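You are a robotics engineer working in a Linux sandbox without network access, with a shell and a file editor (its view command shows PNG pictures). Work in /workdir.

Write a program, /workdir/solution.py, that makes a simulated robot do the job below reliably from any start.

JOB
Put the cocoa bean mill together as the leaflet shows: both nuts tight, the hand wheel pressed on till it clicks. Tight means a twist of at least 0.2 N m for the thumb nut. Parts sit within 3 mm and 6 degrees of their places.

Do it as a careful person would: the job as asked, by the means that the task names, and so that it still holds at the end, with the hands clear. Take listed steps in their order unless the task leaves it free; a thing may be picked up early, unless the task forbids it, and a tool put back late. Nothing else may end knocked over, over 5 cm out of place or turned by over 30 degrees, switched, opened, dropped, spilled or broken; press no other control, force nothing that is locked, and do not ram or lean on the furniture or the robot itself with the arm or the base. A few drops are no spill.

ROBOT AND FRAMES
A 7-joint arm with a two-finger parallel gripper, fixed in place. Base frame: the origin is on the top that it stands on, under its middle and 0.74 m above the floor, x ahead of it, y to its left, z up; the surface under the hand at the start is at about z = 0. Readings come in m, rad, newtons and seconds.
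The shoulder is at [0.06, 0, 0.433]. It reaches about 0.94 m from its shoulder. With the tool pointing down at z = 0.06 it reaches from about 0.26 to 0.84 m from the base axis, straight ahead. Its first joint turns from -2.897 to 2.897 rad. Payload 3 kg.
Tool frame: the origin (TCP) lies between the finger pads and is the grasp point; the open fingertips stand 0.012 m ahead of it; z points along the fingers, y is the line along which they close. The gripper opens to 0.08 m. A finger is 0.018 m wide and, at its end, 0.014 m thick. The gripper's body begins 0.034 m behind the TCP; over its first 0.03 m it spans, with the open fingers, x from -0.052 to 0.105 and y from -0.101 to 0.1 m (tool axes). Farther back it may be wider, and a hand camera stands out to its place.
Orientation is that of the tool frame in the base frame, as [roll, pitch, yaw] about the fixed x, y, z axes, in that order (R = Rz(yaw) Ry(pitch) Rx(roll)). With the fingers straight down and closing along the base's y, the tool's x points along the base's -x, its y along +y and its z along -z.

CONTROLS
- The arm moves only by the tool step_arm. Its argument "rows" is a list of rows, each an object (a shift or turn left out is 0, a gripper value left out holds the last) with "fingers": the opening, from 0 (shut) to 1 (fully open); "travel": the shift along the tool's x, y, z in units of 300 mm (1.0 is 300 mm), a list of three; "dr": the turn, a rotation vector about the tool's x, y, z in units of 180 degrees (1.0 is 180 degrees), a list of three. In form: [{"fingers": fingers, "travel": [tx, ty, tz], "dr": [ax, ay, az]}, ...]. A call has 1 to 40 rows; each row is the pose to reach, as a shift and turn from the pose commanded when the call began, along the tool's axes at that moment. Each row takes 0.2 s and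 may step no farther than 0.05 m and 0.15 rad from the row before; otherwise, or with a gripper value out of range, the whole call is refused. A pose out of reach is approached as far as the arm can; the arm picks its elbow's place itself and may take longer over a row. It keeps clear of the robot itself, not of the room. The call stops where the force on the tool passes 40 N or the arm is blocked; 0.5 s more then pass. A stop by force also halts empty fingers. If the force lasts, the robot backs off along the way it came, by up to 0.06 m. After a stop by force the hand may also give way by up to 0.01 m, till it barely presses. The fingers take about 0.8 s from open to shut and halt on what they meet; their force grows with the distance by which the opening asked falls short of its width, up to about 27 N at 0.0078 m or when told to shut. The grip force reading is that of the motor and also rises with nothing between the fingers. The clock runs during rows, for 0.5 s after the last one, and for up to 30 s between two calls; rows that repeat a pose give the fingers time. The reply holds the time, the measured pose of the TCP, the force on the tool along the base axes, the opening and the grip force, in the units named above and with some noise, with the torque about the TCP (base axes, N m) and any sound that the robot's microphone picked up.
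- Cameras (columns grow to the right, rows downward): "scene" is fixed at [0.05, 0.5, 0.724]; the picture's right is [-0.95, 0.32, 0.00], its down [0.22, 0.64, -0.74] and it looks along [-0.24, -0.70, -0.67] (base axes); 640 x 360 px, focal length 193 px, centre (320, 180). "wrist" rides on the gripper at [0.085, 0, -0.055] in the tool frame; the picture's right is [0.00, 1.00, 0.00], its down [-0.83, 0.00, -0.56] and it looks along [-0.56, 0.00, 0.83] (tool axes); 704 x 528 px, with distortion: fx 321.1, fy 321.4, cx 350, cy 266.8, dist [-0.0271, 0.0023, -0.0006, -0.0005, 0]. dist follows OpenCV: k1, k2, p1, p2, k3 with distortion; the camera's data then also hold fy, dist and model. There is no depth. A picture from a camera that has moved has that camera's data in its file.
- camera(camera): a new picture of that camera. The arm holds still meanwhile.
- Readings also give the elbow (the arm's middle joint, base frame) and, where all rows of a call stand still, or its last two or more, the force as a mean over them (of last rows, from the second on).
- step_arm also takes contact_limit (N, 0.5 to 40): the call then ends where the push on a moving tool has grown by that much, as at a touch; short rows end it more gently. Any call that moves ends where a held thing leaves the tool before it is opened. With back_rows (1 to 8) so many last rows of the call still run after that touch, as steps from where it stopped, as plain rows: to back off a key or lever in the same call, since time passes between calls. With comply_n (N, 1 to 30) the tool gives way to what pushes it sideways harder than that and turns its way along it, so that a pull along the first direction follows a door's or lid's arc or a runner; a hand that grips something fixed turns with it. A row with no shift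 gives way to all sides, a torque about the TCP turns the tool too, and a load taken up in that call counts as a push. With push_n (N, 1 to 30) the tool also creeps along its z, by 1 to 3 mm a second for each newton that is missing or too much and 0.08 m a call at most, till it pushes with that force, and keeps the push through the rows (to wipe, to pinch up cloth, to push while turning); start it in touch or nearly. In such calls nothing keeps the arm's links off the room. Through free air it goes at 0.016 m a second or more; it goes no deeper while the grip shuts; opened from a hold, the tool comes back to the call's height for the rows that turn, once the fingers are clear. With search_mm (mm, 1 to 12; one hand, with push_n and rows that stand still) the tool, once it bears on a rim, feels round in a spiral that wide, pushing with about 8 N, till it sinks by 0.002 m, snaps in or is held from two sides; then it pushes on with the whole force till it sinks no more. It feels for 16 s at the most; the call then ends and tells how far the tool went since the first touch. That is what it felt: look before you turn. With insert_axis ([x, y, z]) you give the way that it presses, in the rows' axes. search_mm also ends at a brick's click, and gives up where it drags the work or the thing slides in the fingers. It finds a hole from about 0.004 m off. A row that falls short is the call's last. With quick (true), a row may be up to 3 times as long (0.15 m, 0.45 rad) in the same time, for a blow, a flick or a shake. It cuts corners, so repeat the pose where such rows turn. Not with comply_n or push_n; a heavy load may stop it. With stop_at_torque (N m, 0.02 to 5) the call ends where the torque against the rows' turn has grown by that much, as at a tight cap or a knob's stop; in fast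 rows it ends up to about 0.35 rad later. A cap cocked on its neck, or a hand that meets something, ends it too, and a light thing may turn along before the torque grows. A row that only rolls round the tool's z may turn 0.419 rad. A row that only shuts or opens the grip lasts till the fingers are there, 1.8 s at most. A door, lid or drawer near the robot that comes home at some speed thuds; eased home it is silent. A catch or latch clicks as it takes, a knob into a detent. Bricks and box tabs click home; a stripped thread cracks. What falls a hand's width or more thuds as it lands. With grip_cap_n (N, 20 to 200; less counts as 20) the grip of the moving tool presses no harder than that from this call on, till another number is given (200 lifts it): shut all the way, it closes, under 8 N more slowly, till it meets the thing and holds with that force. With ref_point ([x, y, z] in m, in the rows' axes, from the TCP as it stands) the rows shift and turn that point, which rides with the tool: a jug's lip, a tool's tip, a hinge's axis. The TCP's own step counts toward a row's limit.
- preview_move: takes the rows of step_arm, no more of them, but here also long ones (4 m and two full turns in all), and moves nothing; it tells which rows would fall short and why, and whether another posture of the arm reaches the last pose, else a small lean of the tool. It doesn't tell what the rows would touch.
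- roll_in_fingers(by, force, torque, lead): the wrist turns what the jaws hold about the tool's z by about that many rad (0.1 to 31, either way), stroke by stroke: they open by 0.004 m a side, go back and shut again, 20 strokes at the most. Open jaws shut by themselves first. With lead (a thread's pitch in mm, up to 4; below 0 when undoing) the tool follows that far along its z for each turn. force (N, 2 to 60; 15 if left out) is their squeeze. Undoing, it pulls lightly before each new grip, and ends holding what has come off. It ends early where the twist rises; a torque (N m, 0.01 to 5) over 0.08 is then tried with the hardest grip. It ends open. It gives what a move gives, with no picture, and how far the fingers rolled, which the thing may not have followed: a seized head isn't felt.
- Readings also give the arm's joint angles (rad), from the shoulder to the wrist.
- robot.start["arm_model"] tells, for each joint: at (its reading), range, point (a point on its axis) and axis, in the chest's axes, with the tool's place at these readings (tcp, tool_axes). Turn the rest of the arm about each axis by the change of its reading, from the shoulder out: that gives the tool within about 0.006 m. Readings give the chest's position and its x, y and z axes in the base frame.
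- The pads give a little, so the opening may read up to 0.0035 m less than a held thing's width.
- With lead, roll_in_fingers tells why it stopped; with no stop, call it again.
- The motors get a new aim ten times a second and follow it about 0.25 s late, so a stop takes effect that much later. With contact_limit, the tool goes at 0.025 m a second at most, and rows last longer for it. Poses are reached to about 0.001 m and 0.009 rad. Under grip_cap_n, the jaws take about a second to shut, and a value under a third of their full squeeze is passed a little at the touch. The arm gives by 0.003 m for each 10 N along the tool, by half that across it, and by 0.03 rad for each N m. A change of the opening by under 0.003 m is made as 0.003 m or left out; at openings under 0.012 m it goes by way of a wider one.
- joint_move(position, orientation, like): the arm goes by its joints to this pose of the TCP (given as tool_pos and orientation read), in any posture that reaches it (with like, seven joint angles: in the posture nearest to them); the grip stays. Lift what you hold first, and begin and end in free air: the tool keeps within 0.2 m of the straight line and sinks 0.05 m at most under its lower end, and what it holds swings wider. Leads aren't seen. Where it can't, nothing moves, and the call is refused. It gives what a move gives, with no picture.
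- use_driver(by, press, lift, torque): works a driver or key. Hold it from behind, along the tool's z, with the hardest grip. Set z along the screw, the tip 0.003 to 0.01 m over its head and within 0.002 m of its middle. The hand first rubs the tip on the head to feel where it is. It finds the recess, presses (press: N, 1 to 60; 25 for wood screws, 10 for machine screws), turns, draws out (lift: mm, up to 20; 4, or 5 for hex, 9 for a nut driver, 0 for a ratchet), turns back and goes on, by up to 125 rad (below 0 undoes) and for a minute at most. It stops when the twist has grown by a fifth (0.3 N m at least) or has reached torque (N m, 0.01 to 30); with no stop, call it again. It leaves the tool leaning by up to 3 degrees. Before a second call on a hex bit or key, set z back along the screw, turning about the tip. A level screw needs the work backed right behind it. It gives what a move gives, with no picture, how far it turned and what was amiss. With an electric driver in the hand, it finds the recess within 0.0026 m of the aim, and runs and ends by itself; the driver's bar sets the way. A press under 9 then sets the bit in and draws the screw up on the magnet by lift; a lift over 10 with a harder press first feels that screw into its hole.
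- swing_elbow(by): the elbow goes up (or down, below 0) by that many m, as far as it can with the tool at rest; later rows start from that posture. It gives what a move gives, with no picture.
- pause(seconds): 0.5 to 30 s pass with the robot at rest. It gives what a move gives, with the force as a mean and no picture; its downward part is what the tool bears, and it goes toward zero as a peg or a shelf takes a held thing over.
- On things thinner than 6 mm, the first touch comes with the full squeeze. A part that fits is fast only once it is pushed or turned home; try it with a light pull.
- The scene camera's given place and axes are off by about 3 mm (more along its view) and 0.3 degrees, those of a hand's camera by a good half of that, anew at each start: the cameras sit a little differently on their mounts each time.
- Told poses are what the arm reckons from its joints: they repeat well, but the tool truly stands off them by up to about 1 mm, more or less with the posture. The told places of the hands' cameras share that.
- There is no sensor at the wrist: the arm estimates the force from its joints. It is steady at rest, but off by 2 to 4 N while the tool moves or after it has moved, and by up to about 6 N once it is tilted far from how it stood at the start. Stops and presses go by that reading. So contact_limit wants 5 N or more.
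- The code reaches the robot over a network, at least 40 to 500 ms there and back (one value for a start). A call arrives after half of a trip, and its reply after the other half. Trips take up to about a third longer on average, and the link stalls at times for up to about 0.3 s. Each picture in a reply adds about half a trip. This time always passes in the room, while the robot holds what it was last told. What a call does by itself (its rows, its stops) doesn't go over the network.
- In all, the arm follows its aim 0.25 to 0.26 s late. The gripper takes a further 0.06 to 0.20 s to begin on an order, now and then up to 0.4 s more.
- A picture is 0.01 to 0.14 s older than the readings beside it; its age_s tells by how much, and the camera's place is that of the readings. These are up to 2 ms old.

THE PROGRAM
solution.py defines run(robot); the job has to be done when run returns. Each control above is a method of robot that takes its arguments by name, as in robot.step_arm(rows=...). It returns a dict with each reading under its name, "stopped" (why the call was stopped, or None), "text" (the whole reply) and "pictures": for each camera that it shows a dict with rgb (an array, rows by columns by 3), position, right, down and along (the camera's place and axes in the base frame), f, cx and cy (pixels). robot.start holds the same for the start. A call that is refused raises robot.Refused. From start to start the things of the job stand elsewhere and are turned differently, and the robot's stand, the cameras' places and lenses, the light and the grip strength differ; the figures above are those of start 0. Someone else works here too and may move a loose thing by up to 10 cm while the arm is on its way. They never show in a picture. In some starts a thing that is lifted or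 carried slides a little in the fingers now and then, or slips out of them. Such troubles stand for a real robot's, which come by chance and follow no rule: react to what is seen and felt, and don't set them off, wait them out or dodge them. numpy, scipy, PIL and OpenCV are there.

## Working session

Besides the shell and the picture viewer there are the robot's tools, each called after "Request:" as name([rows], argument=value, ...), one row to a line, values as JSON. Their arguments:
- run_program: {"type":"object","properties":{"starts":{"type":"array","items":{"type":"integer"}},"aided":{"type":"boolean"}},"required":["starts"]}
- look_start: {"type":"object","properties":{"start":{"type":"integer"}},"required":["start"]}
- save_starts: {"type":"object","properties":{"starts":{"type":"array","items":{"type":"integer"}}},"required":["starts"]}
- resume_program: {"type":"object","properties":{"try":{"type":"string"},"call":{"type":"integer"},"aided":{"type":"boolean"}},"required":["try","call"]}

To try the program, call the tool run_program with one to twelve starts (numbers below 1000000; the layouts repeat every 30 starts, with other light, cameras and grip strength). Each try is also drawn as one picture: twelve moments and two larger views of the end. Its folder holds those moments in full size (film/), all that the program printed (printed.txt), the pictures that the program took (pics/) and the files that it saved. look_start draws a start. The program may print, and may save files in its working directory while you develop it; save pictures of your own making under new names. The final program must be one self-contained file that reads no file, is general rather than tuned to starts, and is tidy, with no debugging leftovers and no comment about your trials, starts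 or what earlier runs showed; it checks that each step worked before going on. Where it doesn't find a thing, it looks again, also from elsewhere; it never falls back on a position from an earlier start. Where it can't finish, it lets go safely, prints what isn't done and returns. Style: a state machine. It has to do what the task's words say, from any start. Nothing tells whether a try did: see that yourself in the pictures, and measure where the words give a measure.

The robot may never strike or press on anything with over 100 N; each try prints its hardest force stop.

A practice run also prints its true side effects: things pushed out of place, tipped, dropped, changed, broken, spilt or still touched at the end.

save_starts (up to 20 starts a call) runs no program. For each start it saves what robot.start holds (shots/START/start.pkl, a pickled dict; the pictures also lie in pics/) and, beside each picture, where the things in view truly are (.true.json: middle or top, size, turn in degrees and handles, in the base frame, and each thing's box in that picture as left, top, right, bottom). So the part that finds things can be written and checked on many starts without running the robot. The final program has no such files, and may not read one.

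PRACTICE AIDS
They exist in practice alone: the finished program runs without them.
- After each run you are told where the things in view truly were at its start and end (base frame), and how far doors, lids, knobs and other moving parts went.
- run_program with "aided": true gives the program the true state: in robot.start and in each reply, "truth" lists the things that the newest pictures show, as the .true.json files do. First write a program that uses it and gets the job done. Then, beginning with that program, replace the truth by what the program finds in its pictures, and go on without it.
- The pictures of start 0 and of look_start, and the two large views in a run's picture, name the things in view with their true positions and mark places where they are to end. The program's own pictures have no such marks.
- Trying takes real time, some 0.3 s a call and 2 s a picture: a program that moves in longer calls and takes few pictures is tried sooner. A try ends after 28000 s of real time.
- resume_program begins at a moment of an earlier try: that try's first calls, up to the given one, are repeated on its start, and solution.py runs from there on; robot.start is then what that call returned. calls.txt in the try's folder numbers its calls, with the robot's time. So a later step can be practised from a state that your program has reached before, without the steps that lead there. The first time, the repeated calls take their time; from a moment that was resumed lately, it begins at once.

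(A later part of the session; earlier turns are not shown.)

```bash
cd /workdir && cat src/h_arm.py src/i_kinds.py
```

```text
# --------------------------------------------------------------------------
# Driving the arm
# --------------------------------------------------------------------------

class Arm:
    """The robot's controls in terms of poses, with its latest readings."""

    ROW_TIME, MOST_ROWS = 0.2, 40

    def __init__(self, robot):
        self.robot = robot
        self.kinematics = Kinematics(robot.start)
        self.mount = np.zeros(6)
        self.note(robot.start)
        self.camera = inverse(self.pose) @ View(robot.start['pictures']['wrist']).told

    def note(self, reply):
        """Takes in a reply; tells whether the call ran to its end."""
        self.pose = transform(reply['tool_pos'], Rotation.from_euler('xyz', reply['orientation']).as_matrix())
        self.q = np.array(reply['joint angles'])
        self.width, self.force = reply['grip_width'], np.array(reply['wrist_force'])
        self.text = reply.get('text', '')
        return reply.get('stopped') is None

    def send(self, steps, opening=None, **options):
        """Runs steps, given as transforms from the pose at the call's start."""
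        rows = [{'travel': (step[:3, 3] / 0.3).tolist(), 'dr': (rotvec_of(step) / np.pi).tolist()} for step in steps]
        if opening is not None:
            for row in rows:
                row['fingers'] = float(np.clip(opening / WIDEST, 0, 1))
        return self.note(self.robot.step_arm(rows=rows, **options))

    def glide(self, *goals, speed=0.15, **options):
        """Moves the tool along straight lines through the goals; tells whether nothing stopped it."""
        path = [self.pose]
        for goal in goals:
            distance, angle = gap(path[-1], goal)
            count = int(max(distance / (speed * self.ROW_TIME), angle / 0.12)) + 1
            path += [blend(path[-1], goal, (i + 1) / count) for i in range(count)]
        for first in range(0, len(path) - 1, self.MOST_ROWS):
            steps = inverse(path[first]) @ np.array(path[first + 1:first + 1 + self.MOST_ROWS])
            if not self.send(steps, **options):
                return False
        return True

    def creep(self, *goals, limit=10):
        """Like glide, but slowly, and it ends at a touch."""
        return self.glide(*goals, speed=0.025, contact_limit=limit)

    def press(self, direction, force, search):
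        """Pushes along a direction, feeling round for a hole that many mm wide, till the tool sinks no more."""
        self.send([np.eye(4)] * 3, push_n=force, search_mm=search, insert_axis=(direction @ self.pose[:3, :3]).tolist())

    def screw(self, angle, pitch, torque):
        """Rolls the held thing along its thread; tells whether that ended at the torque."""
        reply = self.robot.roll_in_fingers(by=angle, force=15, torque=torque, lead=np.sign(angle) * pitch / MM)
        return not self.note(reply) and 'twist' in reply['stopped']

    def swing(self, q):
        """Goes to a posture by the joints, in halves where the whole move is refused; tells whether it got there."""
        goal = self.kinematics.forward(q)[0]
        angles = Rotation.from_matrix(goal[:3, :3]).as_euler('xyz')
        try:
            reply = self.robot.joint_move(position=goal[:3, 3].tolist(), orientation=angles.tolist(), like=q.tolist())
        except self.robot.Refused:
            return np.abs(q - self.q).max() > 0.2 and self.swing((self.q + q) / 2) and self.swing(q)
        return self.note(reply) and gap(self.pose, goal)[0] < 0.01

    def grip(self, opening, **options):
        self.send([np.eye(4)] * 2, opening, **options)

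    def rest(self, seconds=0.5):
        self.note(self.robot.pause(seconds=seconds))

    def view_of(self, reply):
        """The reply's picture from the hand, with the fingers masked out."""
        view = View(reply['pictures']['wrist'], self.mount)
        self.pose = view.told @ inverse(self.camera)
        view.hide([apply(self.pose, piece) for piece in finger_outlines(self.width)])
        return view

    def look(self):
        return self.view_of(self.robot.camera(camera='wrist'))


# --------------------------------------------------------------------------
# Planning postures and ways that keep clear of things
# --------------------------------------------------------------------------

# Nothing that stands on the table, the leaflet aside, is as high as this.
SAFE_LEVEL = 0.125


class Reach:
    """The tool's way to a working pose: straight from `above` to `ready`, and straight on to `work`."""

    def __init__(self, index, work, ready, above, q, cost):
        self.index, self.work, self.ready, self.above, self.q, self.cost = index, work, ready, above, q, cost

    def move(self, change):
        self.work, self.ready, self.above = change @ self.work, change @ self.ready, change @ self.above


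class Load:
    """A part's boxes, its pose for each working pose, what it has to keep clear of, and by how much."""

    def __init__(self, boxes, poses, obstacles, least):
        self.boxes, self.poses, self.obstacles, self.least = boxes, poses, obstacles, least


class Planner:
    """Plans for the arm with a given gripper body among given obstacles."""

    WAY_GAP = 0.02

    def __init__(self, arm, body, obstacles):
        self.arm, self.kinematics, self.body, self.obstacles = arm, arm.kinematics, body, obstacles

    def hand_clearance(self, poses):
        return self.obstacles.clearance(self.body, poses)

    def arm_clearance(self, q):
        links = self.kinematics.links(q)[:, ARM_BALLS[:, 0].astype(int)]
        balls = np.einsum('nkab,kb->nka', links[..., :3, :3], ARM_BALLS[:, 1:4] * MM) + links[..., :3, 3]
        gaps = self.obstacles.distances(balls.reshape(-1, 3)).min(1).reshape(len(links), -1) - ARM_BALLS[:, 4] * MM
        return np.minimum(gaps.min(1), Boxes.FAR)

    def clearance(self, q):
        return np.minimum(self.arm_clearance(q), self.hand_clearance(self.kinematics.forward(q)))

    def postures(self, goals, near):
        """The best posture for each goal, and its cost: infinite where no posture keeps the links clear."""
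        q, reached = self.kinematics.postures(goals)
        room = np.full(reached.shape, -1.0)
        if reached.any():
            room[reached] = self.arm_clearance(q[reached])
        cost = self.kinematics.awkwardness(q) + 0.03 * np.sum((q - np.reshape(near, (-1, 1, 7))) ** 2, 2)
        cost = np.where(room > 0, cost + 40 * np.maximum(0, 0.02 - room), np.inf)
        best = np.arange(len(q)), cost.argmin(1)
        return q[best], cost[best]

    def follow(self, q, goals):
        """Carries postures on to nearby goals; tells which get there with the links clear."""
        moved, reached = self.kinematics.solve(np.asarray(goals), q, rounds=14, relax=False)
        return moved, reached & (np.abs(moved - q).max(1) < 1.0) & (self.arm_clearance(moved) > 0)

    def is_open(self, a, b):
        """Whether the joints can go straight from a to b, with room to spare except near the ends."""
        q = np.linspace(a, b, int(np.abs(b - a).max() / 0.03) + 3)
        places = self.kinematics.forward(q)[:, :3, 3]
        room = self.clearance(q)
        start, end = (room[i] - MM + 0.15 * np.linalg.norm(places - places[i], axis=1) for i in (0, -1))
        return bool(np.all(room >= np.minimum(self.WAY_GAP, np.minimum(start, end))))

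    def raised(self, q, height):
        """A posture like q with the tool higher, drawn in toward the shoulder where it has to be."""
        pose = self.kinematics.forward(q)[0]
        inward = unit((self.kinematics.shoulder - pose[:3, 3]) * (1, 1, 0))
        goals = [shift(*(height * (Z_AXIS + share * inward))) @ pose for share in (0, 0.5, -0.5, 1, -1)]
        moved, good = self.follow(np.tile(q, (len(goals), 1)), goals)
        return moved[good.argmax()] if good.any() and height > 0 else q

    def ways(self, goal):
        """Open ways to a posture as lists of postures, the lowest first."""
        start = self.arm.q
        heights = (0, 0.04, 0.09, 0.16, 0.26)
        ups = [q for q in (self.raised(start, h) for h in heights) if self.is_open(start, q)]
        downs = [q for q in (self.raised(goal, h) for h in heights) if self.is_open(q, goal)]
        pairs = sorted(itertools.product(range(len(ups)), range(len(downs))), key=lambda p: (max(p), sum(p)))
        for i, j in pairs:
            if self.is_open(ups[i], downs[j]):
                yield [ups[i], downs[j], goal]
        for i, j in pairs:
            via = (ups[i] + downs[j]) / 2
            via[1:6] = -0.1, 0, 2.1, 0, 1.0
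            if self.is_open(ups[i], via) and self.is_open(via, downs[j]):
                yield [ups[i], via, downs[j], goal]

    def legs(self, a, b):
        """Cuts a move into legs over which the tool strays little from a straight line."""
        places = self.kinematics.forward(np.linspace(a, b, 9))[:, :3, 3]
        stray = np.linalg.norm(places - np.linspace(places[0], places[-1], 9), axis=1).max()
        if stray < 0.14 and places[:, 2].min() > min(places[0, 2], places[-1, 2]) - 0.03:
            return [b] if np.abs(b - a).max() > 0.003 else []
        return self.legs(a, (a + b) / 2) + self.legs((a + b) / 2, b)

    def travel(self, goal):
        """Takes the arm to a posture; tells whether it got there."""
        for attempt in range(3):
            way = next(itertools.islice(self.ways(goal), attempt, None), None)
            if way is None:
                return False
            legs = [q for a, b in zip([self.arm.q] + way, way) for q in self.legs(a, b)]
            if all(self.arm.swing(q) for q in legs):
                return True
        return False

    def visit(self, goals, costs):
        """Goes to the best of several poses; gives its index, or None."""
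        goals = np.asarray(goals)
        costs = np.where(self.hand_clearance(goals) > 0.008, costs, np.inf)
        order = [i for i in np.argsort(costs) if np.isfinite(costs[i])]
        for first in range(0, len(order), 40):
            batch = order[first:first + 40]
            q, cost = self.postures(goals[batch], self.arm.q)
            for i in np.argsort(cost + costs[batch])[:3]:
                if np.isfinite(cost[i]) and self.travel(q[i]):
                    return batch[i]
        return None

    def reach(self, works, costs, lead, load, least):
        """The best Reach to any of the working poses, with `ready` at the shift `lead` from it, or None."""
        room = self.hand_clearance(works)
        order = np.argsort(np.where(room > least, costs + tightness(room), np.inf))[:np.sum(room > least)]
        for first in range(0, len(order), 60):
            batch = order[first:first + 60]
            q, cost = self.postures(works[batch], self.arm.q)
            q, good = self.follow(q, shift(*lead) @ works[batch])
            good &= np.isfinite(cost)
            for slant in (0, 0.8, -0.6) if good.any() else ():
                reach = self.retreat(works, batch[good], q[good], (cost + costs[batch])[good], lead, slant, load, least)
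                if reach is not None:
                    return reach
        return None

    def retreat(self, works, chosen, q, costs, lead, slant, load, least):
        """The best Reach to the chosen poses whose upper part slants away from the shoulder as given, or None."""
        works, parts = works[chosen], load.poses[chosen]
        height = np.maximum(0, SAFE_LEVEL - lead[2] - np.minimum(self.body.lowest(works), load.boxes.lowest(parts)))
        outward = unit((works[:, :3, 3] - self.kinematics.shoulder) * (1, 1, 0))
        moves = np.zeros((len(works), 10, 4, 4))
        moves[..., :3, 3] = (np.minimum(np.arange(10) / 3, 1)[:, None] * lead + np.maximum(np.arange(-3, 7) / 6, 0)[:, None]
                             * (height[:, None] * (Z_AXIS + slant * outward))[:, None])
        path = works[:, None] + moves
        room = self.hand_clearance(path.reshape(-1, 4, 4)).reshape(-1, 10).min(1)
        load_room = load.obstacles.clearance(load.boxes, (parts[:, None] + moves).reshape(-1, 4, 4)).reshape(-1, 10).min(1)
        q, good = self.follow(q, path[:, -1])
        good &= (room > least) & (load_room > load.least[chosen])
        costs = np.where(good, costs + 0.3 * self.kinematics.awkwardness(q) + tightness(room), np.inf)
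        i = costs.argmin()
        return Reach(chosen[i], works[i], path[i, 3], path[i, -1], q[i], costs[i]) if good[i] else None


def tightness(room):
    return 200 * np.maximum(0, 0.008 - room)


# --------------------------------------------------------------------------
# The kinds of parts, how each is held, and the leaflet's steps
# --------------------------------------------------------------------------

class Grasp:
    """`pose` is the tool's in the part's axes, and `held` the part's in the tool's axes once the fingers have shut."""

    def __init__(self, pose, held, width, opening, cost):
        self.pose, self.held, self.width, self.opening, self.cost = pose, held, width, opening, cost


def pinches(points, closing, width, leans, cost=0.0, skews=(0,), back=0.0, lean_cost=0.02):
    """Grasps either side of points (mm), closing along a level line and leaning about it (degrees).

    A lean above 0 raises the camera. `back` draws the tool back from the point along its own axis. Fingers that
    shut at a skew to the part turn it into line.
    """
    def pose(point, skew, lean):
        return (shift(*np.multiply(point, MM)) @ turn(Z_AXIS, np.radians(closing + skew + 90)) @ turn(X_AXIS, np.pi)
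                @ turn(Y_AXIS, np.radians(lean)) @ shift(z=-back * MM))

    def across(skew):
        return width / np.cos(np.radians(skew)) + 18 * np.tan(np.radians(abs(skew)))

    return [Grasp(pose(point, skew, lean), inverse(pose(point, 0, lean)), width * MM, (across(skew) + 2 * slack) * MM,
                  cost + extra + lean_cost * abs(lean) + 0.03 * abs(skew))
            for point, skew, lean in itertools.product(points, skews, leans) for slack, extra in ((6, 0.0), (3, 0.6))]


def about(axis, count):
    return [turn(axis, 2 * np.pi * i / count) for i in range(count)]


class Kind:
    """`twins` are the turns that leave a part as it looks, and `axis` is the one about which it is round.

    The `fitting` grasps serve for putting it on the mill, the `other` grasps only for moving it on the table.
    """

    def __init__(self, name, shape, twins, fitting=(), other=(), axis=None):
        self.name, self.shape, self.twins, self.axis = name, shape, np.array(twins), axis
        self.fitting, self.grasps = sorted(fitting, key=lambda grasp: grasp.cost), list(fitting) + list(other)

    def stencil(self):
        return Stencil(self.shape, shift(z=-self.shape.low[2]))

    @property
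    def turns(self):
        """The least turn about the vertical after which it looks the same."""
        upright = sum(twin[2, 2] > 0.999 for twin in self.twins)
        return 0.0 if upright > 4 else 2 * np.pi / upright

    def nearest_twin(self, goal, pose):
        """The pose nearest to `pose` in which the part looks as it does at `goal`."""
        twins = goal @ self.twins
        best = twins[np.argmax(np.einsum('nab,ab->n', twins[:, :3, :3], pose[:3, :3]))]
        if self.axis is not None:
            best = best @ turn(self.axis, rotvec_of(inverse(best) @ pose) @ self.axis)
        return best


def oblong_pinches(height):
    """The ways to take a bearing block or a clamp bar that lies badly."""
    skews = (0, -15, 15, -30, 30)
    return (pinches([(0, 0, height)], 0, 16, ANY_LEAN, 0.0, skews) + pinches([(0, 0, 17.5)], 90, 66, ANY_LEAN)
            + pinches([(0, y, height) for y in (-25, 25)], 0, 16, ANY_LEAN, 0.8, skews))


SLIGHT = (-10, 10, -20, 20, 30)
ANY_LEAN = (-27, -22, -15, -8, 0, 10, 20, 28, 34, 40, 45)
HALF_TURN = about(Z_AXIS, 2)
ROLLS = about(X_AXIS, 72)

BLOCKS = Kind('bearing block', BLOCK, HALF_TURN, pinches([(0, 0, 18)], 0, 16, (0,) + SLIGHT), oblong_pinches(19))
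BARS = Kind('clamp bar', BAR, HALF_TURN,
            pinches([(0, 0, 16)], 0, 16, (0,)) + pinches([(0, 0, 17.3)], 0, 16, SLIGHT, 0.3), oblong_pinches(17.5))
NUTS = Kind('thumb nut', NUT, about(Z_AXIS, 36), pinches([(0, 0, 16.5)], 0, 26.6, (0,)),
            pinches([(0, 0, 17.5)], 0, 26.6, ANY_LEAN) + pinches([(0, 0, 10)], 0, 26.6, ANY_LEAN, 0.5, back=11), Z_AXIS)
DRIVE = Kind('drive roller', DRIVE_ROLLER, ROLLS,
             [g for closing in (0, 180) for g in pinches([(0, 0, 0)], closing, 49.6, (0,), back=21.5)], axis=X_AXIS)
IDLE = Kind('idle roller', IDLE_ROLLER, [a @ b for a in ROLLS for b in HALF_TURN],
            pinches([(0, 0, 0)], 0, 49.6, (0,), back=21.5), axis=X_AXIS)
WHEELS = Kind('hand wheel', WHEEL, about(Z_AXIS, 24),
              pinches([(0, 0, 22.5)], 0, 57.4, (0, -15, -25, 15, 30, 45), lean_cost=0.0),
              pinches([(0, 0, 22)], 0, 57.4, ANY_LEAN + (52,), 0.5, back=9), Z_AXIS)
HOPPERS = Kind('bean hopper', HOPPER, HALF_TURN, pinches([(0, 0, 105)], 90, 11.6, (0, -30, -45, 45) + SLIGHT),
               pinches([(0, 0, 105)], 90, 11.6, (55, 65, 75), 0.0, (0, -15, 15, -30, 30))
               + pinches([(x, 0, 104) for x in (-20, 20)], 90, 11.6, (-45, 0, 30, 45, 55, 65), 0.8, (0, -15, 15, -30, 30))
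               + pinches([(0, y, 98) for y in (-30, 0, 30)], 0, 67, (-45, -20, 0, 20, 45, 55, 65), 1.0))
PANS = Kind('nib pan', PAN, [np.eye(4)], pinches([(0, -62.5, 19.5)], 180, 17.2, (0, -12, -24), lean_cost=0.0),
            [g for closing in (0, 180) for g in
             pinches([(0, -60, 19.5)], closing, 17.2, ANY_LEAN)
             + pinches([(x, y, 28) for x in (-40, 40) for y in (-25, 0, 25)], closing, 2.4, ANY_LEAN, 0.5)
             + pinches([(0, 46.6, 28), (-25, -46.6, 28), (25, -46.6, 28)], closing + 90, 2.4, ANY_LEAN, 0.5)])
RESTS = Kind('roller rest', REST, HALF_TURN)
MILLS = Kind('frame', FRAME, HALF_TURN)


class Step:
    """A part and its seat in the mill's axes (mm).

    The part goes in against `way`. It first meets the mill `entry` out from its seat, and the fingers bring it
    up to `short` from there; `securing` names the state that does the rest.
    """

    def __init__(self, name, kind, seat, way, entry, short=0, securing='release', rot=None):
        self.name, self.kind, self.way, self.securing = name, kind, way, securing
        self.seat, self.entry, self.short = transform(np.multiply(seat, MM), rot), entry * MM, short * MM
        self.tries = 0


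def leaflet_steps():
    def on_studs(name, kind, level, **options):
        return [Step('%s %s' % (side, name), kind, (x, 0, level), Z_AXIS, STUD_TOP - level, **options)
                for side, x in (('left', -STUD_X), ('right', STUD_X))]

    return (on_studs('bearing block', BLOCKS, WALL_TOP)
            + [Step('drive roller', DRIVE, (0, -ROLLER_Y, ROLLER_Z), Z_AXIS, 12),
               Step('idle roller', IDLE, (0, ROLLER_Y, ROLLER_Z), Z_AXIS, 12)]
            + on_studs('clamp bar', BARS, WALL_TOP + 18)
            + on_studs('thumb nut', NUTS, WALL_TOP + 30, securing='tighten')
            + [Step('hand wheel', WHEELS, (64, -ROLLER_Y, ROLLER_Z), X_AXIS, 17, securing='press',
                    rot=rotation(Y_AXIS * np.pi / 2)),
               Step('bean hopper', HOPPERS, (0, 0, 44), Z_AXIS, 43),
               Step('nib pan', PANS, (0, 1, 5.6), -Y_AXIS, 106, short=41, securing='leave_halfway')])
```

```bash
cd /workdir && cat src/j_room.py src/k_plan.py
```

```text
# --------------------------------------------------------------------------
# What is known of the table
# --------------------------------------------------------------------------

def slab(top):
    return Boxes.around([box(-3000, 3000, -3000, 3000, -300, top / MM)])


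# The hand keeps off the table's far corner and the walls round it (the mill's axes).
OUT_OF_BOUNDS = Boxes.around([box(470, 725, 240, 440, 0, 120), box(-2000, 2000, 440, 900, 0, 2000),
                              box(725, 1200, -2000, 2000, 0, 2000)])
LEAFLET_BOXES = Boxes.joined([
    Boxes.around([box(-213, 213, 0, 80, 0, 300)]).moved(shift(y=-0.0985) @ turn(X_AXIS, -0.47)),
    Boxes.around([box(-213, 213, 15, 100, 0, 268), box(-213, 213, -30, 15, 0, 120)])])

# The room that the hand needs to bring the wheel and the pan to the mill.
LANES = Boxes.around([box(60, 240, -70, 40, 0, 100), box(-40, 40, -200, -50, 0, 100)])

# The slots of the roller rest, in its axes.
REST_SLOTS = [turn(Z_AXIS, yaw) @ shift(0, y, 0.027) for yaw in (0, np.pi) for y in (-0.033, 0.033)]


class Thing:
    def __init__(self, kind, pose):
        self.kind, self.pose = kind, pose


class Room:
    """The mill's frame, the leaflet, the parts that are on the mill and the things that lie loose."""

    def __init__(self):
        self.mill = self.leaflet = None
        self.fitted, self.loose = [], []
        self.bare = np.zeros((0, 3))

    def of_kind(self, kind):
        return [thing for thing in self.loose if thing.kind is kind]

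    def mill_solids(self, without=None):
        return [(FRAME, self.mill)] + [(t.kind.shape, t.pose) for t in self.fitted if t is not without]

    def solids(self, without=None):
        """All that can hide things in a picture, as (shape, pose)."""
        return (self.mill_solids(without) + [(t.kind.shape, t.pose) for t in self.loose if t is not without]
                + [(STAND, np.eye(4)), (LEAFLET, self.leaflet)])

    def obstacles(self, without=(), level=0.0, mill=True):
        """What the arm has to keep clear of, with all below a level. An unseen leaflet could be anywhere."""
        if self.leaflet is None:
            return Boxes.joined([STAND.boxes, slab(LEAFLET.high[2])])
        things = [thing for thing in self.loose + self.fitted * mill if thing not in without]
        return Boxes.joined([STAND.boxes, OUT_OF_BOUNDS.moved(self.mill), LEAFLET_BOXES.moved(self.leaflet), slab(level)]
                            + [FRAME.boxes.moved(self.mill)] * mill + [t.kind.shape.boxes.moved(t.pose) for t in things])


class Finder:
    """Finds things in a set of pictures."""

    LEAFLET_FOOT = shift(y=0.0965)

    def __init__(self, views):
        self.views, self.charts = views, [Chart(view) for view in views]

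    def find(self, kind, known, count=1, least=0.72):
        """Up to `count` poses of a kind of thing, apart from what is known, the best first."""
        matches = [match for chart in self.charts for match in chart.without(known).search(kind.stencil, kind.turns)]
        poses = []
        for score, pose in sorted(matches, key=lambda match: -match[0]):
            fresh = all(gap(pose, other)[0] > 0.018 for other in poses)
            if score > least and fresh and len(poses) < count:
                fit = fit_shape(kind.shape, pose, self.views, reaches=(3, 2, 2), others=known)
                if fit.score > 0.3:
                    poses.append(fit.pose)
        return poses

    def bare_table(self, mill):
        """Points round the mill at which the pictures show nothing but wood."""
        points = apply(mill, list(itertools.product(np.arange(-0.5, 0.51, 0.02), np.arange(-0.3, 0.15, 0.02), [0])))
        wood = [cv2.blur(chart.layers[..., WOOD], (41, 41)).take(chart.cells(np.zeros((1, 3)), points)[0] // 8)
                for chart in self.charts]
        return points[np.max(wood, 0) > 0.88]

    def leaflet(self, mill):
        """The leaflet, which faces one of the mill's long sides, or None."""
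        stencil = Stencil(LEAFLET, self.LEAFLET_FOOT, keep=lambda points: points[:, 1] < 0.03)
        grid = itertools.product((0, np.pi), np.arange(-0.2, 0.2, 0.02), np.arange(0.13, 0.31, 0.012),
                                 np.arange(-0.3, 0.3, 0.05))
        poses = [mill @ turn(Z_AXIS, side) @ flat_pose(x, y, yaw) for side, x, y, yaw in grid]
        places = np.array([place_of(pose) for pose in poses])
        known = [(FRAME, mill), (STAND, np.eye(4))]
        score, pose = max((chart.without(known).polish(stencil, places, 0.02) for chart in self.charts),
                          key=lambda match: match[0])
        return pose if score > 0.7 else None

    def roller_on_rest(self, kind, rest, known):
        """A roller in one of the rest's slots, or None. Its brass tip tells the drive roller."""
        slots = [rest @ slot for slot in REST_SLOTS]
        slots = [slot for slot in slots if all(gap(slot, pose)[0] > 0.02 for _, pose in known)]
        tip = np.c_[np.linspace(0.064, 0.074, 6), np.zeros(6), np.full(6, 0.002)]
        brass = [max(chart.layers.take(chart.cells(np.array([place_of(slot)]), tip + (0, 0, slot[2, 3])) + BRASS).mean()
                     for chart in self.charts) for slot in slots]
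        if kind is DRIVE:
            slots = [slots[np.argmax(brass)]] if max(brass) > 0.2 else []
        fits = [fit_shape(kind.shape, slot, self.views, (0.002, 0.001, 0, 0, 0, 0.01), (3, 2, 2),
                          [(REST, rest)] + known, axes=slot) for slot in slots]
        best = max(fits, key=lambda fit: fit.score, default=None)
        return best.pose if best is not None and best.score > 0.35 else None


def opens_to_front(mill, views):
    """Whether the frame's closed side is at the back, judged where only that wall can make the picture green."""
    votes = 0.0
    wall = np.stack(np.meshgrid(np.linspace(-0.036, 0.036, 9), [0.051], np.linspace(0.009, 0.037, 12)), -1)
    wall = wall.reshape(-1, 3)
    for view in views:
        green = np.ascontiguousarray(colour_shares(view)[..., GREEN])
        for sign, pose in ((1, mill), (-1, mill @ turn(Z_AXIS, np.pi))):
            back = inverse(pose @ turn(Z_AXIS, np.pi))
            points, eye = apply(pose, wall), apply(back, view.eye)
            clear = np.isinf(FRAME.cast(eye, apply(back, points) - eye)[0]) & view.shows(view.project(points))
            if clear.any():
                votes += sign * np.sum(view.sample(view.project(points[clear]), green) - 0.5)
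    return votes > 0


# --------------------------------------------------------------------------
# Choosing how to take a part and where to bring it
# --------------------------------------------------------------------------

def leaning(poses):
    """How far tools lean from pointing straight down, in rad."""
    return np.arccos(np.clip(-poses[..., 2, 2], -1, 1))


class Choice:
    """A thing to take, with the grasp and the Reach for it. It goes to the mill, or to a better place on the table."""

    def __init__(self, thing, grasp, reach, to_mill=False):
        self.thing, self.grasp, self.reach, self.to_mill = thing, grasp, reach, to_mill


class Chooser:
    """Weighs the grasps of a part by how well the arm gets to them, on the table and at the mill."""

    HOVER = 0.03
    NO_TABLE = -1.0

    def __init__(self, arm, room):
        self.arm, self.room = arm, room

    def on_table(self, thing, grasps, pose=None, without=()):
        """The best Choice among grasps of a thing, where it lies or at another pose, or None."""
        kind, without = thing.kind, [thing, *without]
        twins = (thing.pose if pose is None else pose) @ kind.twins
        obstacles, around = self.room.obstacles(without), self.room.obstacles(without, self.NO_TABLE)
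        least = np.minimum(around.clearance(kind.shape.boxes, twins) - MM, 2 * MM)
        best = None
        for opening in sorted({grasp.opening for grasp in grasps}):
            group = [grasp for grasp in grasps if grasp.opening == opening]
            works = twins @ np.array([grasp.pose for grasp in group])[:, None]
            costs = np.array([grasp.cost for grasp in group])[:, None] + 1.2 * leaning(works)
            i, j = np.nonzero((leaning(works) < 1.35) & (costs < (np.inf if best is None else best.reach.cost)))
            if len(i):
                load = Load(kind.shape.boxes, works[i, j] @ np.array([grasp.held for grasp in group])[i], around, least[j])
                planner = Planner(self.arm, gripper(opening), obstacles)
                reach = planner.reach(works[i, j], costs[i, j], self.HOVER * Z_AXIS, load, 1.5 * MM)
                if reach is not None and (best is None or reach.cost < best.reach.cost):
                    best = Choice(thing, group[i[reach.index]], reach)
        return best

    def at_mill(self, step, thing, held, width, without=()):
        """The best Reach for fitting a part that sits at `held` in the tool's axes, or None."""
        room, without = self.room, [thing, *without]
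        way = room.mill[:3, :3] @ step.way
        parts = shift(*(step.short * way)) @ room.mill @ step.seat @ step.kind.twins
        parts = parts[leaning(parts @ inverse(held)) < 1.65]
        works = parts @ inverse(held)
        load = Load(step.kind.shape.boxes, parts, room.obstacles(without, self.NO_TABLE, False), np.full(len(parts), MM))
        planner = Planner(self.arm, gripper(width + 2 * RELEASE_SLACK), room.obstacles(without))
        return planner.reach(works, 0.6 * leaning(works), (step.entry - step.short + 0.012) * way, load, 0.3 * MM)

    def pushing(self, step, thing):
        """The best Reach for pushing a part home by its near end with shut fingers, or None."""
        room = self.room
        end = room.mill @ step.seat @ shift(0, step.kind.shape.low[1], 0.017)
        works = np.array([end @ turn(Z_AXIS, -np.pi / 2) @ turn(X_AXIS, np.pi) @ turn(Y_AXIS, lean) @ shift(0.009, 0, -0.012)
                          for lean in np.radians([-28, -24, -20, -15])])
        obstacles = room.obstacles([thing])
        tips = Load(Boxes.around(fingers(0)), works, obstacles, np.full(len(works), MM))
        lead = (step.short + 0.015) * room.mill[:3, :3] @ step.way
        return Planner(self.arm, gripper(0), obstacles).reach(works, np.zeros(len(works)), lead, tips, 0.3 * MM)

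    def seat_is_free(self, step, thing, without=()):
        return any(self.at_mill(step, thing, g.held, g.width, without) is not None for g in step.kind.fitting)

    def direct(self, step):
        """The best Choice for taking a step's part straight to its seat, or None."""
        best, best_cost = None, np.inf
        for grasp, thing in itertools.product(step.kind.fitting, self.room.of_kind(step.kind)):
            choice = self.on_table(thing, [grasp]) if grasp.cost + 0.5 < best_cost else None
            if choice is not None and choice.reach.cost < best_cost:
                fitting = self.at_mill(step, thing, grasp.held, grasp.width)
                if fitting is not None and choice.reach.cost + fitting.cost < best_cost:
                    best, best_cost = Choice(thing, grasp, choice.reach, True), choice.reach.cost + fitting.cost
        return best

    def detour(self, step):
        """The best Choice for taking a step's part to a better place, or None."""
        choices = [self.on_table(thing, step.kind.grasps) for thing in self.room.of_kind(step.kind)
                   if self.seat_is_free(step, thing)]
        return min(filter(None, choices), key=lambda choice: choice.reach.cost, default=None)

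    def clearing(self, step):
        """A Choice for taking away a part that keeps the hand from a step's part or from its seat, or None."""
        for thing in self.room.of_kind(step.kind):
            def is_free(without):
                return self.seat_is_free(step, thing, without) and self.on_table(thing, step.kind.grasps, None, without)

            blocked = [t for t in self.room.loose if t is not thing and t.kind not in (RESTS, DRIVE, IDLE)]
            blocked.sort(key=lambda t: -t.kind.shape.high[2])
            if is_free(blocked):
                for other in reversed(list(blocked)):
                    if is_free([t for t in blocked if t is not other]):
                        blocked.remove(other)
                for other in blocked:
                    choice = self.on_table(other, other.kind.grasps)
                    if choice is not None:
                        return choice
        return None

    def free_spots(self, thing, count=4):
        """Places on bare table, at an easy reach and well away from all else."""
        spots = self.room.bare
        around = self.room.obstacles([thing], self.NO_TABLE)
        room = Boxes.joined([around, LANES.moved(self.room.mill)]).distances(spots + 0.06 * Z_AXIS).min(1)
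        cost = (25 * np.maximum(0, 0.14 - room) + 30 * (np.linalg.norm(spots, axis=1) - 0.52) ** 2
                + np.linalg.norm(spots - thing.pose[:3, 3], axis=1))
        cost[around.distances(spots).min(1) < thing.kind.stencil.radius + 0.015] = np.inf
        for _ in range(count):
            if np.isfinite(cost).any():
                spot = spots[cost.argmin()]
                cost[np.linalg.norm(spots - spot, axis=1) < 0.07] = np.inf
                yield spot

    def parking(self, thing, held, width):
        """The best Reach for setting down a held part where a fitting grasp gets at it, or None."""
        grasp = Grasp(inverse(held), held, width, width + 0.008, 0.0)
        for spot in self.free_spots(thing):
            options = []
            for yaw in np.arange(0, max(thing.kind.turns, 0.1), np.pi / 6):
                pose = flat_pose(spot[0], spot[1], yaw) @ thing.kind.stencil.lie
                down, again = self.on_table(thing, [grasp], pose), self.on_table(thing, thing.kind.fitting[:1], pose)
                if down is not None and again is not None:
                    options.append((down.reach.cost + again.reach.cost, down.reach))
            if options:
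                return min(options, key=lambda option: option[0])[1]
        return None
```

```bash
cd /workdir && cat src/m_job.py
```

```text
# --------------------------------------------------------------------------
# The job, as a state machine: each state does its part and returns the next
# --------------------------------------------------------------------------

class Job:
    MOST_TRIES = 8
    GAZE = turn(X_AXIS, 0.25)

    def __init__(self, robot):
        self.arm, self.room, self.steps = Arm(robot), Room(), leaflet_steps()
        self.chooser = Chooser(self.arm, self.room)
        self.first_view = self.arm.view_of(robot.start)
        self.thing = self.grasp = self.reach = self.held = self.site = None
        self.to_mill = False
        self.trouble = ''

    def run(self):
        state = self.find_mill
        while state is not None:
            state = state()

    @property
    def step(self):
        return self.steps[0]

    def failed(self, trouble, state):
        """Counts a failure against the present step; goes on with `state` while tries are left."""
        self.trouble = trouble
        self.step.tries += 1
        return state if self.step.tries < self.MOST_TRIES else self.give_up

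    # ---- moving ----

    def planner(self):
        """For ways above all that stands on the table."""
        load = None if self.held is None else self.thing.kind.shape.boxes.moved(self.held)
        obstacles = self.room.obstacles([] if self.held is None else [self.thing], SAFE_LEVEL - 0.025)
        return Planner(self.arm, gripper(self.arm.width, load), obstacles)

    def retreat(self):
        """Goes back the way it came, till the hand and its load are above all that stands on the table."""
        arm, reach = self.arm, self.reach
        lead = unit(reach.ready[:3, 3] - reach.work[:3, 3])
        left = (reach.ready[:3, 3] - arm.pose[:3, 3]) @ lead
        if left > MM:
            arm.glide(shift(*(left * lead)) @ arm.pose, speed=0.05)
        arm.glide(transform(reach.above[:3, 3], arm.pose[:3, :3]), speed=0.12)

    # ---- looking ----

    def look_down(self, target, distance):
        """A picture of a point from about straight above, or None."""
        yaw = yaw_of(self.room.mill)
        leans = [(0.0, 0.0)] + list(itertools.product((0.25, 0.5), np.arange(8) * np.pi / 4))
        options = list(itertools.product(leans, np.arange(12) * np.pi / 6))
        goals = [shift(*target) @ turn((np.cos(side), np.sin(side), 0), tilt) @ turn(Z_AXIS, yaw + roll)
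                 @ shift(z=distance) @ turn(X_AXIS, np.pi) @ inverse(self.arm.camera @ self.GAZE)
                 for (tilt, side), roll in options]
        costs = np.array([3 * tilt + 1.5 * abs(np.sin(roll)) for (tilt, _), roll in options])
        return None if self.planner().visit(goals, costs) is None else self.arm.look()

    def steady_view(self):
        self.arm.rest()
        return self.arm.look()

    def see_mill(self, view):
        """Measures the mill's place as the arm reckons it in its present posture; tells whether it is there."""
        others = [(t.kind.shape, t.pose) for t in self.room.fitted + self.room.loose]
        fit = fit_shape(FRAME, self.site, [view], (0.001, 0.001, 0.0006, 0.002, 0.002, 0.003), (5, 3, 2, 1.5), others)
        if fit.score > 0.25:
            self.site = fit.pose
        return fit.score > 0.25

    def see_held(self, view):
        """Measures how the part sits in the fingers; tells whether it was made out."""
        tool, kind = self.arm.pose, self.thing.kind
        pitches = [0] if kind in (DRIVE, IDLE) else span(-0.3, 0.3, 0.03)
        ranges = span(-0.008, 0.008, MM), [0], span(-0.004, 0.008, MM), [0], pitches, [0]
        fit = search_shape(kind.shape, tool @ self.held, view, ranges, (0.002, 0.0005, 0.002, 0.01, 0.05, 0.01),
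                           self.room.mill_solids(), tool)
        if fit.score > 0.35:
            self.held = inverse(tool) @ fit.pose
        self.thing.pose = tool @ self.held
        return fit.score > 0.35

    def see_thing(self, view):
        """Brings the place of the thing to be taken up to date; tells whether it is in the picture."""
        thing = self.thing
        ranges = span(-0.004, 0.004, MM), span(-0.004, 0.004, MM), [0], [0], [0], span(-0.06, 0.06, 0.03)
        fit = search_shape(thing.kind.shape, thing.pose, view, ranges, (0.002, 0.002, 0, 0, 0, 0.03), self.room.solids(thing))
        if fit.score > 0.35:
            self.reach.move(fit.pose @ inverse(thing.pose))
            thing.pose = fit.pose
        return fit.score > 0.35

    def is_holding(self):
        return abs(self.arm.width + 0.001 - self.grasp.width) < min(0.004, 0.7 * self.grasp.width)

    # ---- getting to know the table ----

    def find_mill(self):
        """Looks for the frame in the first picture and then all round, and makes sure of it from above."""
        home = shift(z=max(0.0, 0.36 - self.arm.pose[2, 3])) @ self.arm.pose
        for yaw in (None, 0.5, -0.5, 1.0, 0.0, 0.25, -0.25, 0.75, -0.75):
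            if yaw is not None and self.planner().visit([home @ turn(Z_AXIS, yaw * np.pi)], np.zeros(1)) is None:
                continue
            guesses = Finder([self.first_view if yaw is None else self.arm.look()]).find(MILLS, [], least=0.58)
            if guesses:
                self.room.mill = guesses[0]
                view = self.look_down(guesses[0][:3, 3], 0.5)
                found = [] if view is None else Finder([view]).find(MILLS, [])
                if found:
                    self.room.mill, self.first_view = found[0], view
                    return self.find_leaflet
        self.trouble = 'the frame was not found'
        return self.give_up

    def find_leaflet(self):
        room = self.room
        for y in (None, 0.15, -0.15):
            view = self.first_view if y is None else self.look_down(apply(room.mill, (0, y, 0)), 0.55)
            room.leaflet = None if view is None else Finder([view]).leaflet(room.mill)
            if room.leaflet is not None:
                if apply(inverse(room.mill), room.leaflet[:3, 3])[1] < 0:
                    room.mill = room.mill @ turn(Z_AXIS, np.pi)
                return self.calibrate
        self.trouble = 'the leaflet was not found'
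        return self.give_up

    def calibrate(self):
        """Learns the camera's place on the hand, and the frame's on the table, from pictures all round the frame."""
        arm, room, views = self.arm, self.room, [self.first_view]
        for yaw in np.radians([45, 135, 225, 315]):
            goals = [room.mill @ turn(Z_AXIS, yaw + aside) @ shift(out, 0, height) @ turn(X_AXIS, np.pi)
                     for aside in (0, -0.4, 0.4) for out, height in ((0.06, 0.16), (0.02, 0.16), (0.04, 0.21))]
            if self.planner().visit(goals, 0.3 * np.arange(len(goals))) is not None:
                arm.rest()
                views.append(arm.look())
        fit = fit_shape(FRAME, room.mill, views, (0.01, 0.01, 0, 0, 0, 0.05), (14, 10, 7, 5, 3, 2, 2, 1.5, 1.5),
                        mount=arm.mount)
        if len(views) < 3 or fit.score < 0.35:
            room.leaflet = None
            return self.failed('the frame could not be measured', self.find_mill)
        room.mill, arm.mount = fit.pose, fit.mount
        return self.survey

    def survey(self):
        """Finds all loose things afresh, in pictures from high above."""
        room = self.room
        sway = 0.05 * (self.step.tries % 3) * np.array([1, -1, 0])
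        views = [self.look_down(apply(room.mill, (x, -0.04, 0) + sway), 0.48) for x in (-0.3, 0, 0.3)]
        finder = Finder([view for view in views if view is not None])
        room.loose, room.bare = [], finder.bare_table(room.mill)
        for kind in (RESTS, DRIVE, IDLE, HOPPERS, PANS, WHEELS, BLOCKS, BARS, NUTS):
            count = 1 if kind is RESTS else sum(step.kind is kind for step in self.steps)
            poses = []
            if count and kind in (DRIVE, IDLE) and room.of_kind(RESTS):
                rollers = [(t.kind.shape, t.pose) for t in room.of_kind(DRIVE)]
                poses = [finder.roller_on_rest(kind, room.of_kind(RESTS)[0].pose, rollers)]
                poses = [pose for pose in poses if pose is not None]
            if count and not poses:
                poses = finder.find(kind, room.solids(), count)
            room.loose += [Thing(kind, pose) for pose in poses]
        return self.choose

    # ---- taking a part ----

    def choose(self):
        if not self.steps:
            return self.finish
        if not self.room.of_kind(self.step.kind):
            return self.failed('the part was not found', self.survey)
        choice = self.chooser.direct(self.step) or self.chooser.detour(self.step) or self.chooser.clearing(self.step)
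        if choice is None:
            return self.failed('the hand cannot get at the part or its seat', self.survey)
        self.thing, self.grasp, self.reach, self.to_mill = choice.thing, choice.grasp, choice.reach, choice.to_mill
        return self.approach

    def approach(self):
        """Goes above the part and then close to it, looking each time where it is now."""
        arm = self.arm
        arm.grip(self.grasp.opening)
        if not self.planner().travel(self.reach.q):
            return self.failed('there is no way to the part', self.survey)
        if not self.see_thing(self.steady_view()):
            return self.failed('the part is not where it was', self.survey)
        if not arm.creep(self.reach.ready) or not self.see_thing(self.steady_view()):
            return self.failed('the way to the part is not as it was', self.back_off)
        return self.pick

    def back_off(self):
        self.retreat()
        return self.survey

    def pick(self):
        arm, work = self.arm, self.reach.work
        if not arm.creep(shift(z=0.018) @ work, work, limit=8) and gap(arm.pose, work)[0] > 0.002:
            return self.failed('the fingers met something', self.back_off)
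        arm.grip(0.0)
        if not self.is_holding():
            arm.grip(self.grasp.opening)
            return self.failed('the fingers missed the part', self.back_off)
        self.held = inverse(arm.pose) @ work @ self.grasp.held
        self.held[1, 3] = self.grasp.held[1, 3]
        self.retreat()
        if not self.is_holding():
            return self.lost
        self.see_held(arm.look())
        return self.carry if self.to_mill else self.set_down

    def lost(self):
        self.held = None
        self.arm.grip(self.grasp.opening)
        return self.failed('the part slipped from the fingers', self.survey)

    def set_down(self):
        """Stands the part where it can be taken as the mill needs it."""
        arm = self.arm
        self.reach = self.chooser.parking(self.thing, self.held, self.grasp.width)
        if self.reach is None or not self.planner().travel(self.reach.q):
            self.trouble = 'there is no place to set the part down'
            return self.give_up
        arm.creep(self.reach.ready, shift(z=-0.003) @ self.reach.work, limit=6)
        self.thing.pose, self.held = flat_pose(*place_of(arm.pose @ self.held)) @ self.thing.kind.stencil.lie, None
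        arm.grip(self.grasp.width + 0.008)
        self.retreat()
        return self.choose

    # ---- putting it on the mill ----

    def carry(self):
        self.reach = self.chooser.at_mill(self.step, self.thing, self.held, self.grasp.width)
        if self.reach is None:
            return self.failed('the part sits badly in the fingers', self.set_down)
        if not self.planner().travel(self.reach.q) or not self.arm.creep(self.reach.ready):
            return self.failed('there is no way to the mill', self.set_down) if self.is_holding() else self.lost
        self.site = self.room.mill
        return self.line_up

    @property
    def way(self):
        return self.site[:3, :3] @ self.step.way

    def aim(self, out):
        """The tool's pose that has the part that far out from its seat."""
        seat = self.step.kind.nearest_twin(self.site @ self.step.seat, self.arm.pose @ self.held)
        return shift(*(out * self.way)) @ seat @ inverse(self.held)

    def depth_left(self):
        return ((self.arm.pose @ self.held)[:3, 3] - (self.site @ self.step.seat)[:3, 3]) @ self.way

    def line_up(self):
        for out in (0.012, 0.003):
            self.arm.creep(self.aim(self.step.entry + out))
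            view = self.steady_view()
            if not self.is_holding():
                return self.lost
            self.see_held(view)
            self.see_mill(view)
        return self.insert

    def insert(self):
        step = self.step
        self.arm.creep(self.aim(step.entry + MM), self.aim(step.short - 0.0015))
        print('   depth left %.1f' % (self.depth_left() / MM))
        return getattr(self, step.securing)

    def release(self):
        self.thing.pose, self.held = self.room.mill @ inverse(self.site) @ self.arm.pose @ self.held, None
        self.arm.grip(self.grasp.width + 2 * RELEASE_SLACK)
        self.room.loose.remove(self.thing)
        self.room.fitted.append(self.thing)
        self.retreat()
        return self.check

    def tighten(self):
        for _ in range(6):
            if self.arm.screw(31, THREAD_PITCH, NUT_TORQUE):
                break
        print('   depth left %.1f' % (self.depth_left() / MM))
        return self.release

    def press(self):
        if 'snap' not in self.arm.text:
            self.arm.press(-self.way, 28, 3)
        print('   depth left %.1f' % (self.depth_left() / MM))
        return self.release

    def leave_halfway(self):
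        self.release()
        return self.push_home

    def push_home(self):
        arm = self.arm
        arm.grip(0.0)
        self.reach = self.chooser.pushing(self.step, self.thing)
        if self.reach is None or not self.planner().travel(self.reach.q):
            return self.give_up
        arm.creep(self.reach.ready)
        arm.creep(self.reach.work, limit=8)
        self.thing.pose = self.room.mill @ self.step.seat
        self.retreat()
        return self.check

    def check(self):
        view = self.steady_view()
        fit = fit_shape(self.thing.kind.shape, self.thing.pose, [view], (0.002, 0.002, 0.003, 0.03, 0.03, 0.03),
                        (5, 3, 2, 1.5), self.room.mill_solids(without=self.thing))
        self.thing.pose = fit.pose
        self.steps.pop(0)
        return self.choose

    # ---- the end ----

    def finish(self):
        print('The mill is put together.')

    def give_up(self):
        print('Not done: %s (%s).' % (', '.join(step.name for step in self.steps), self.trouble))


def run(robot):
    Job(robot).run()
```

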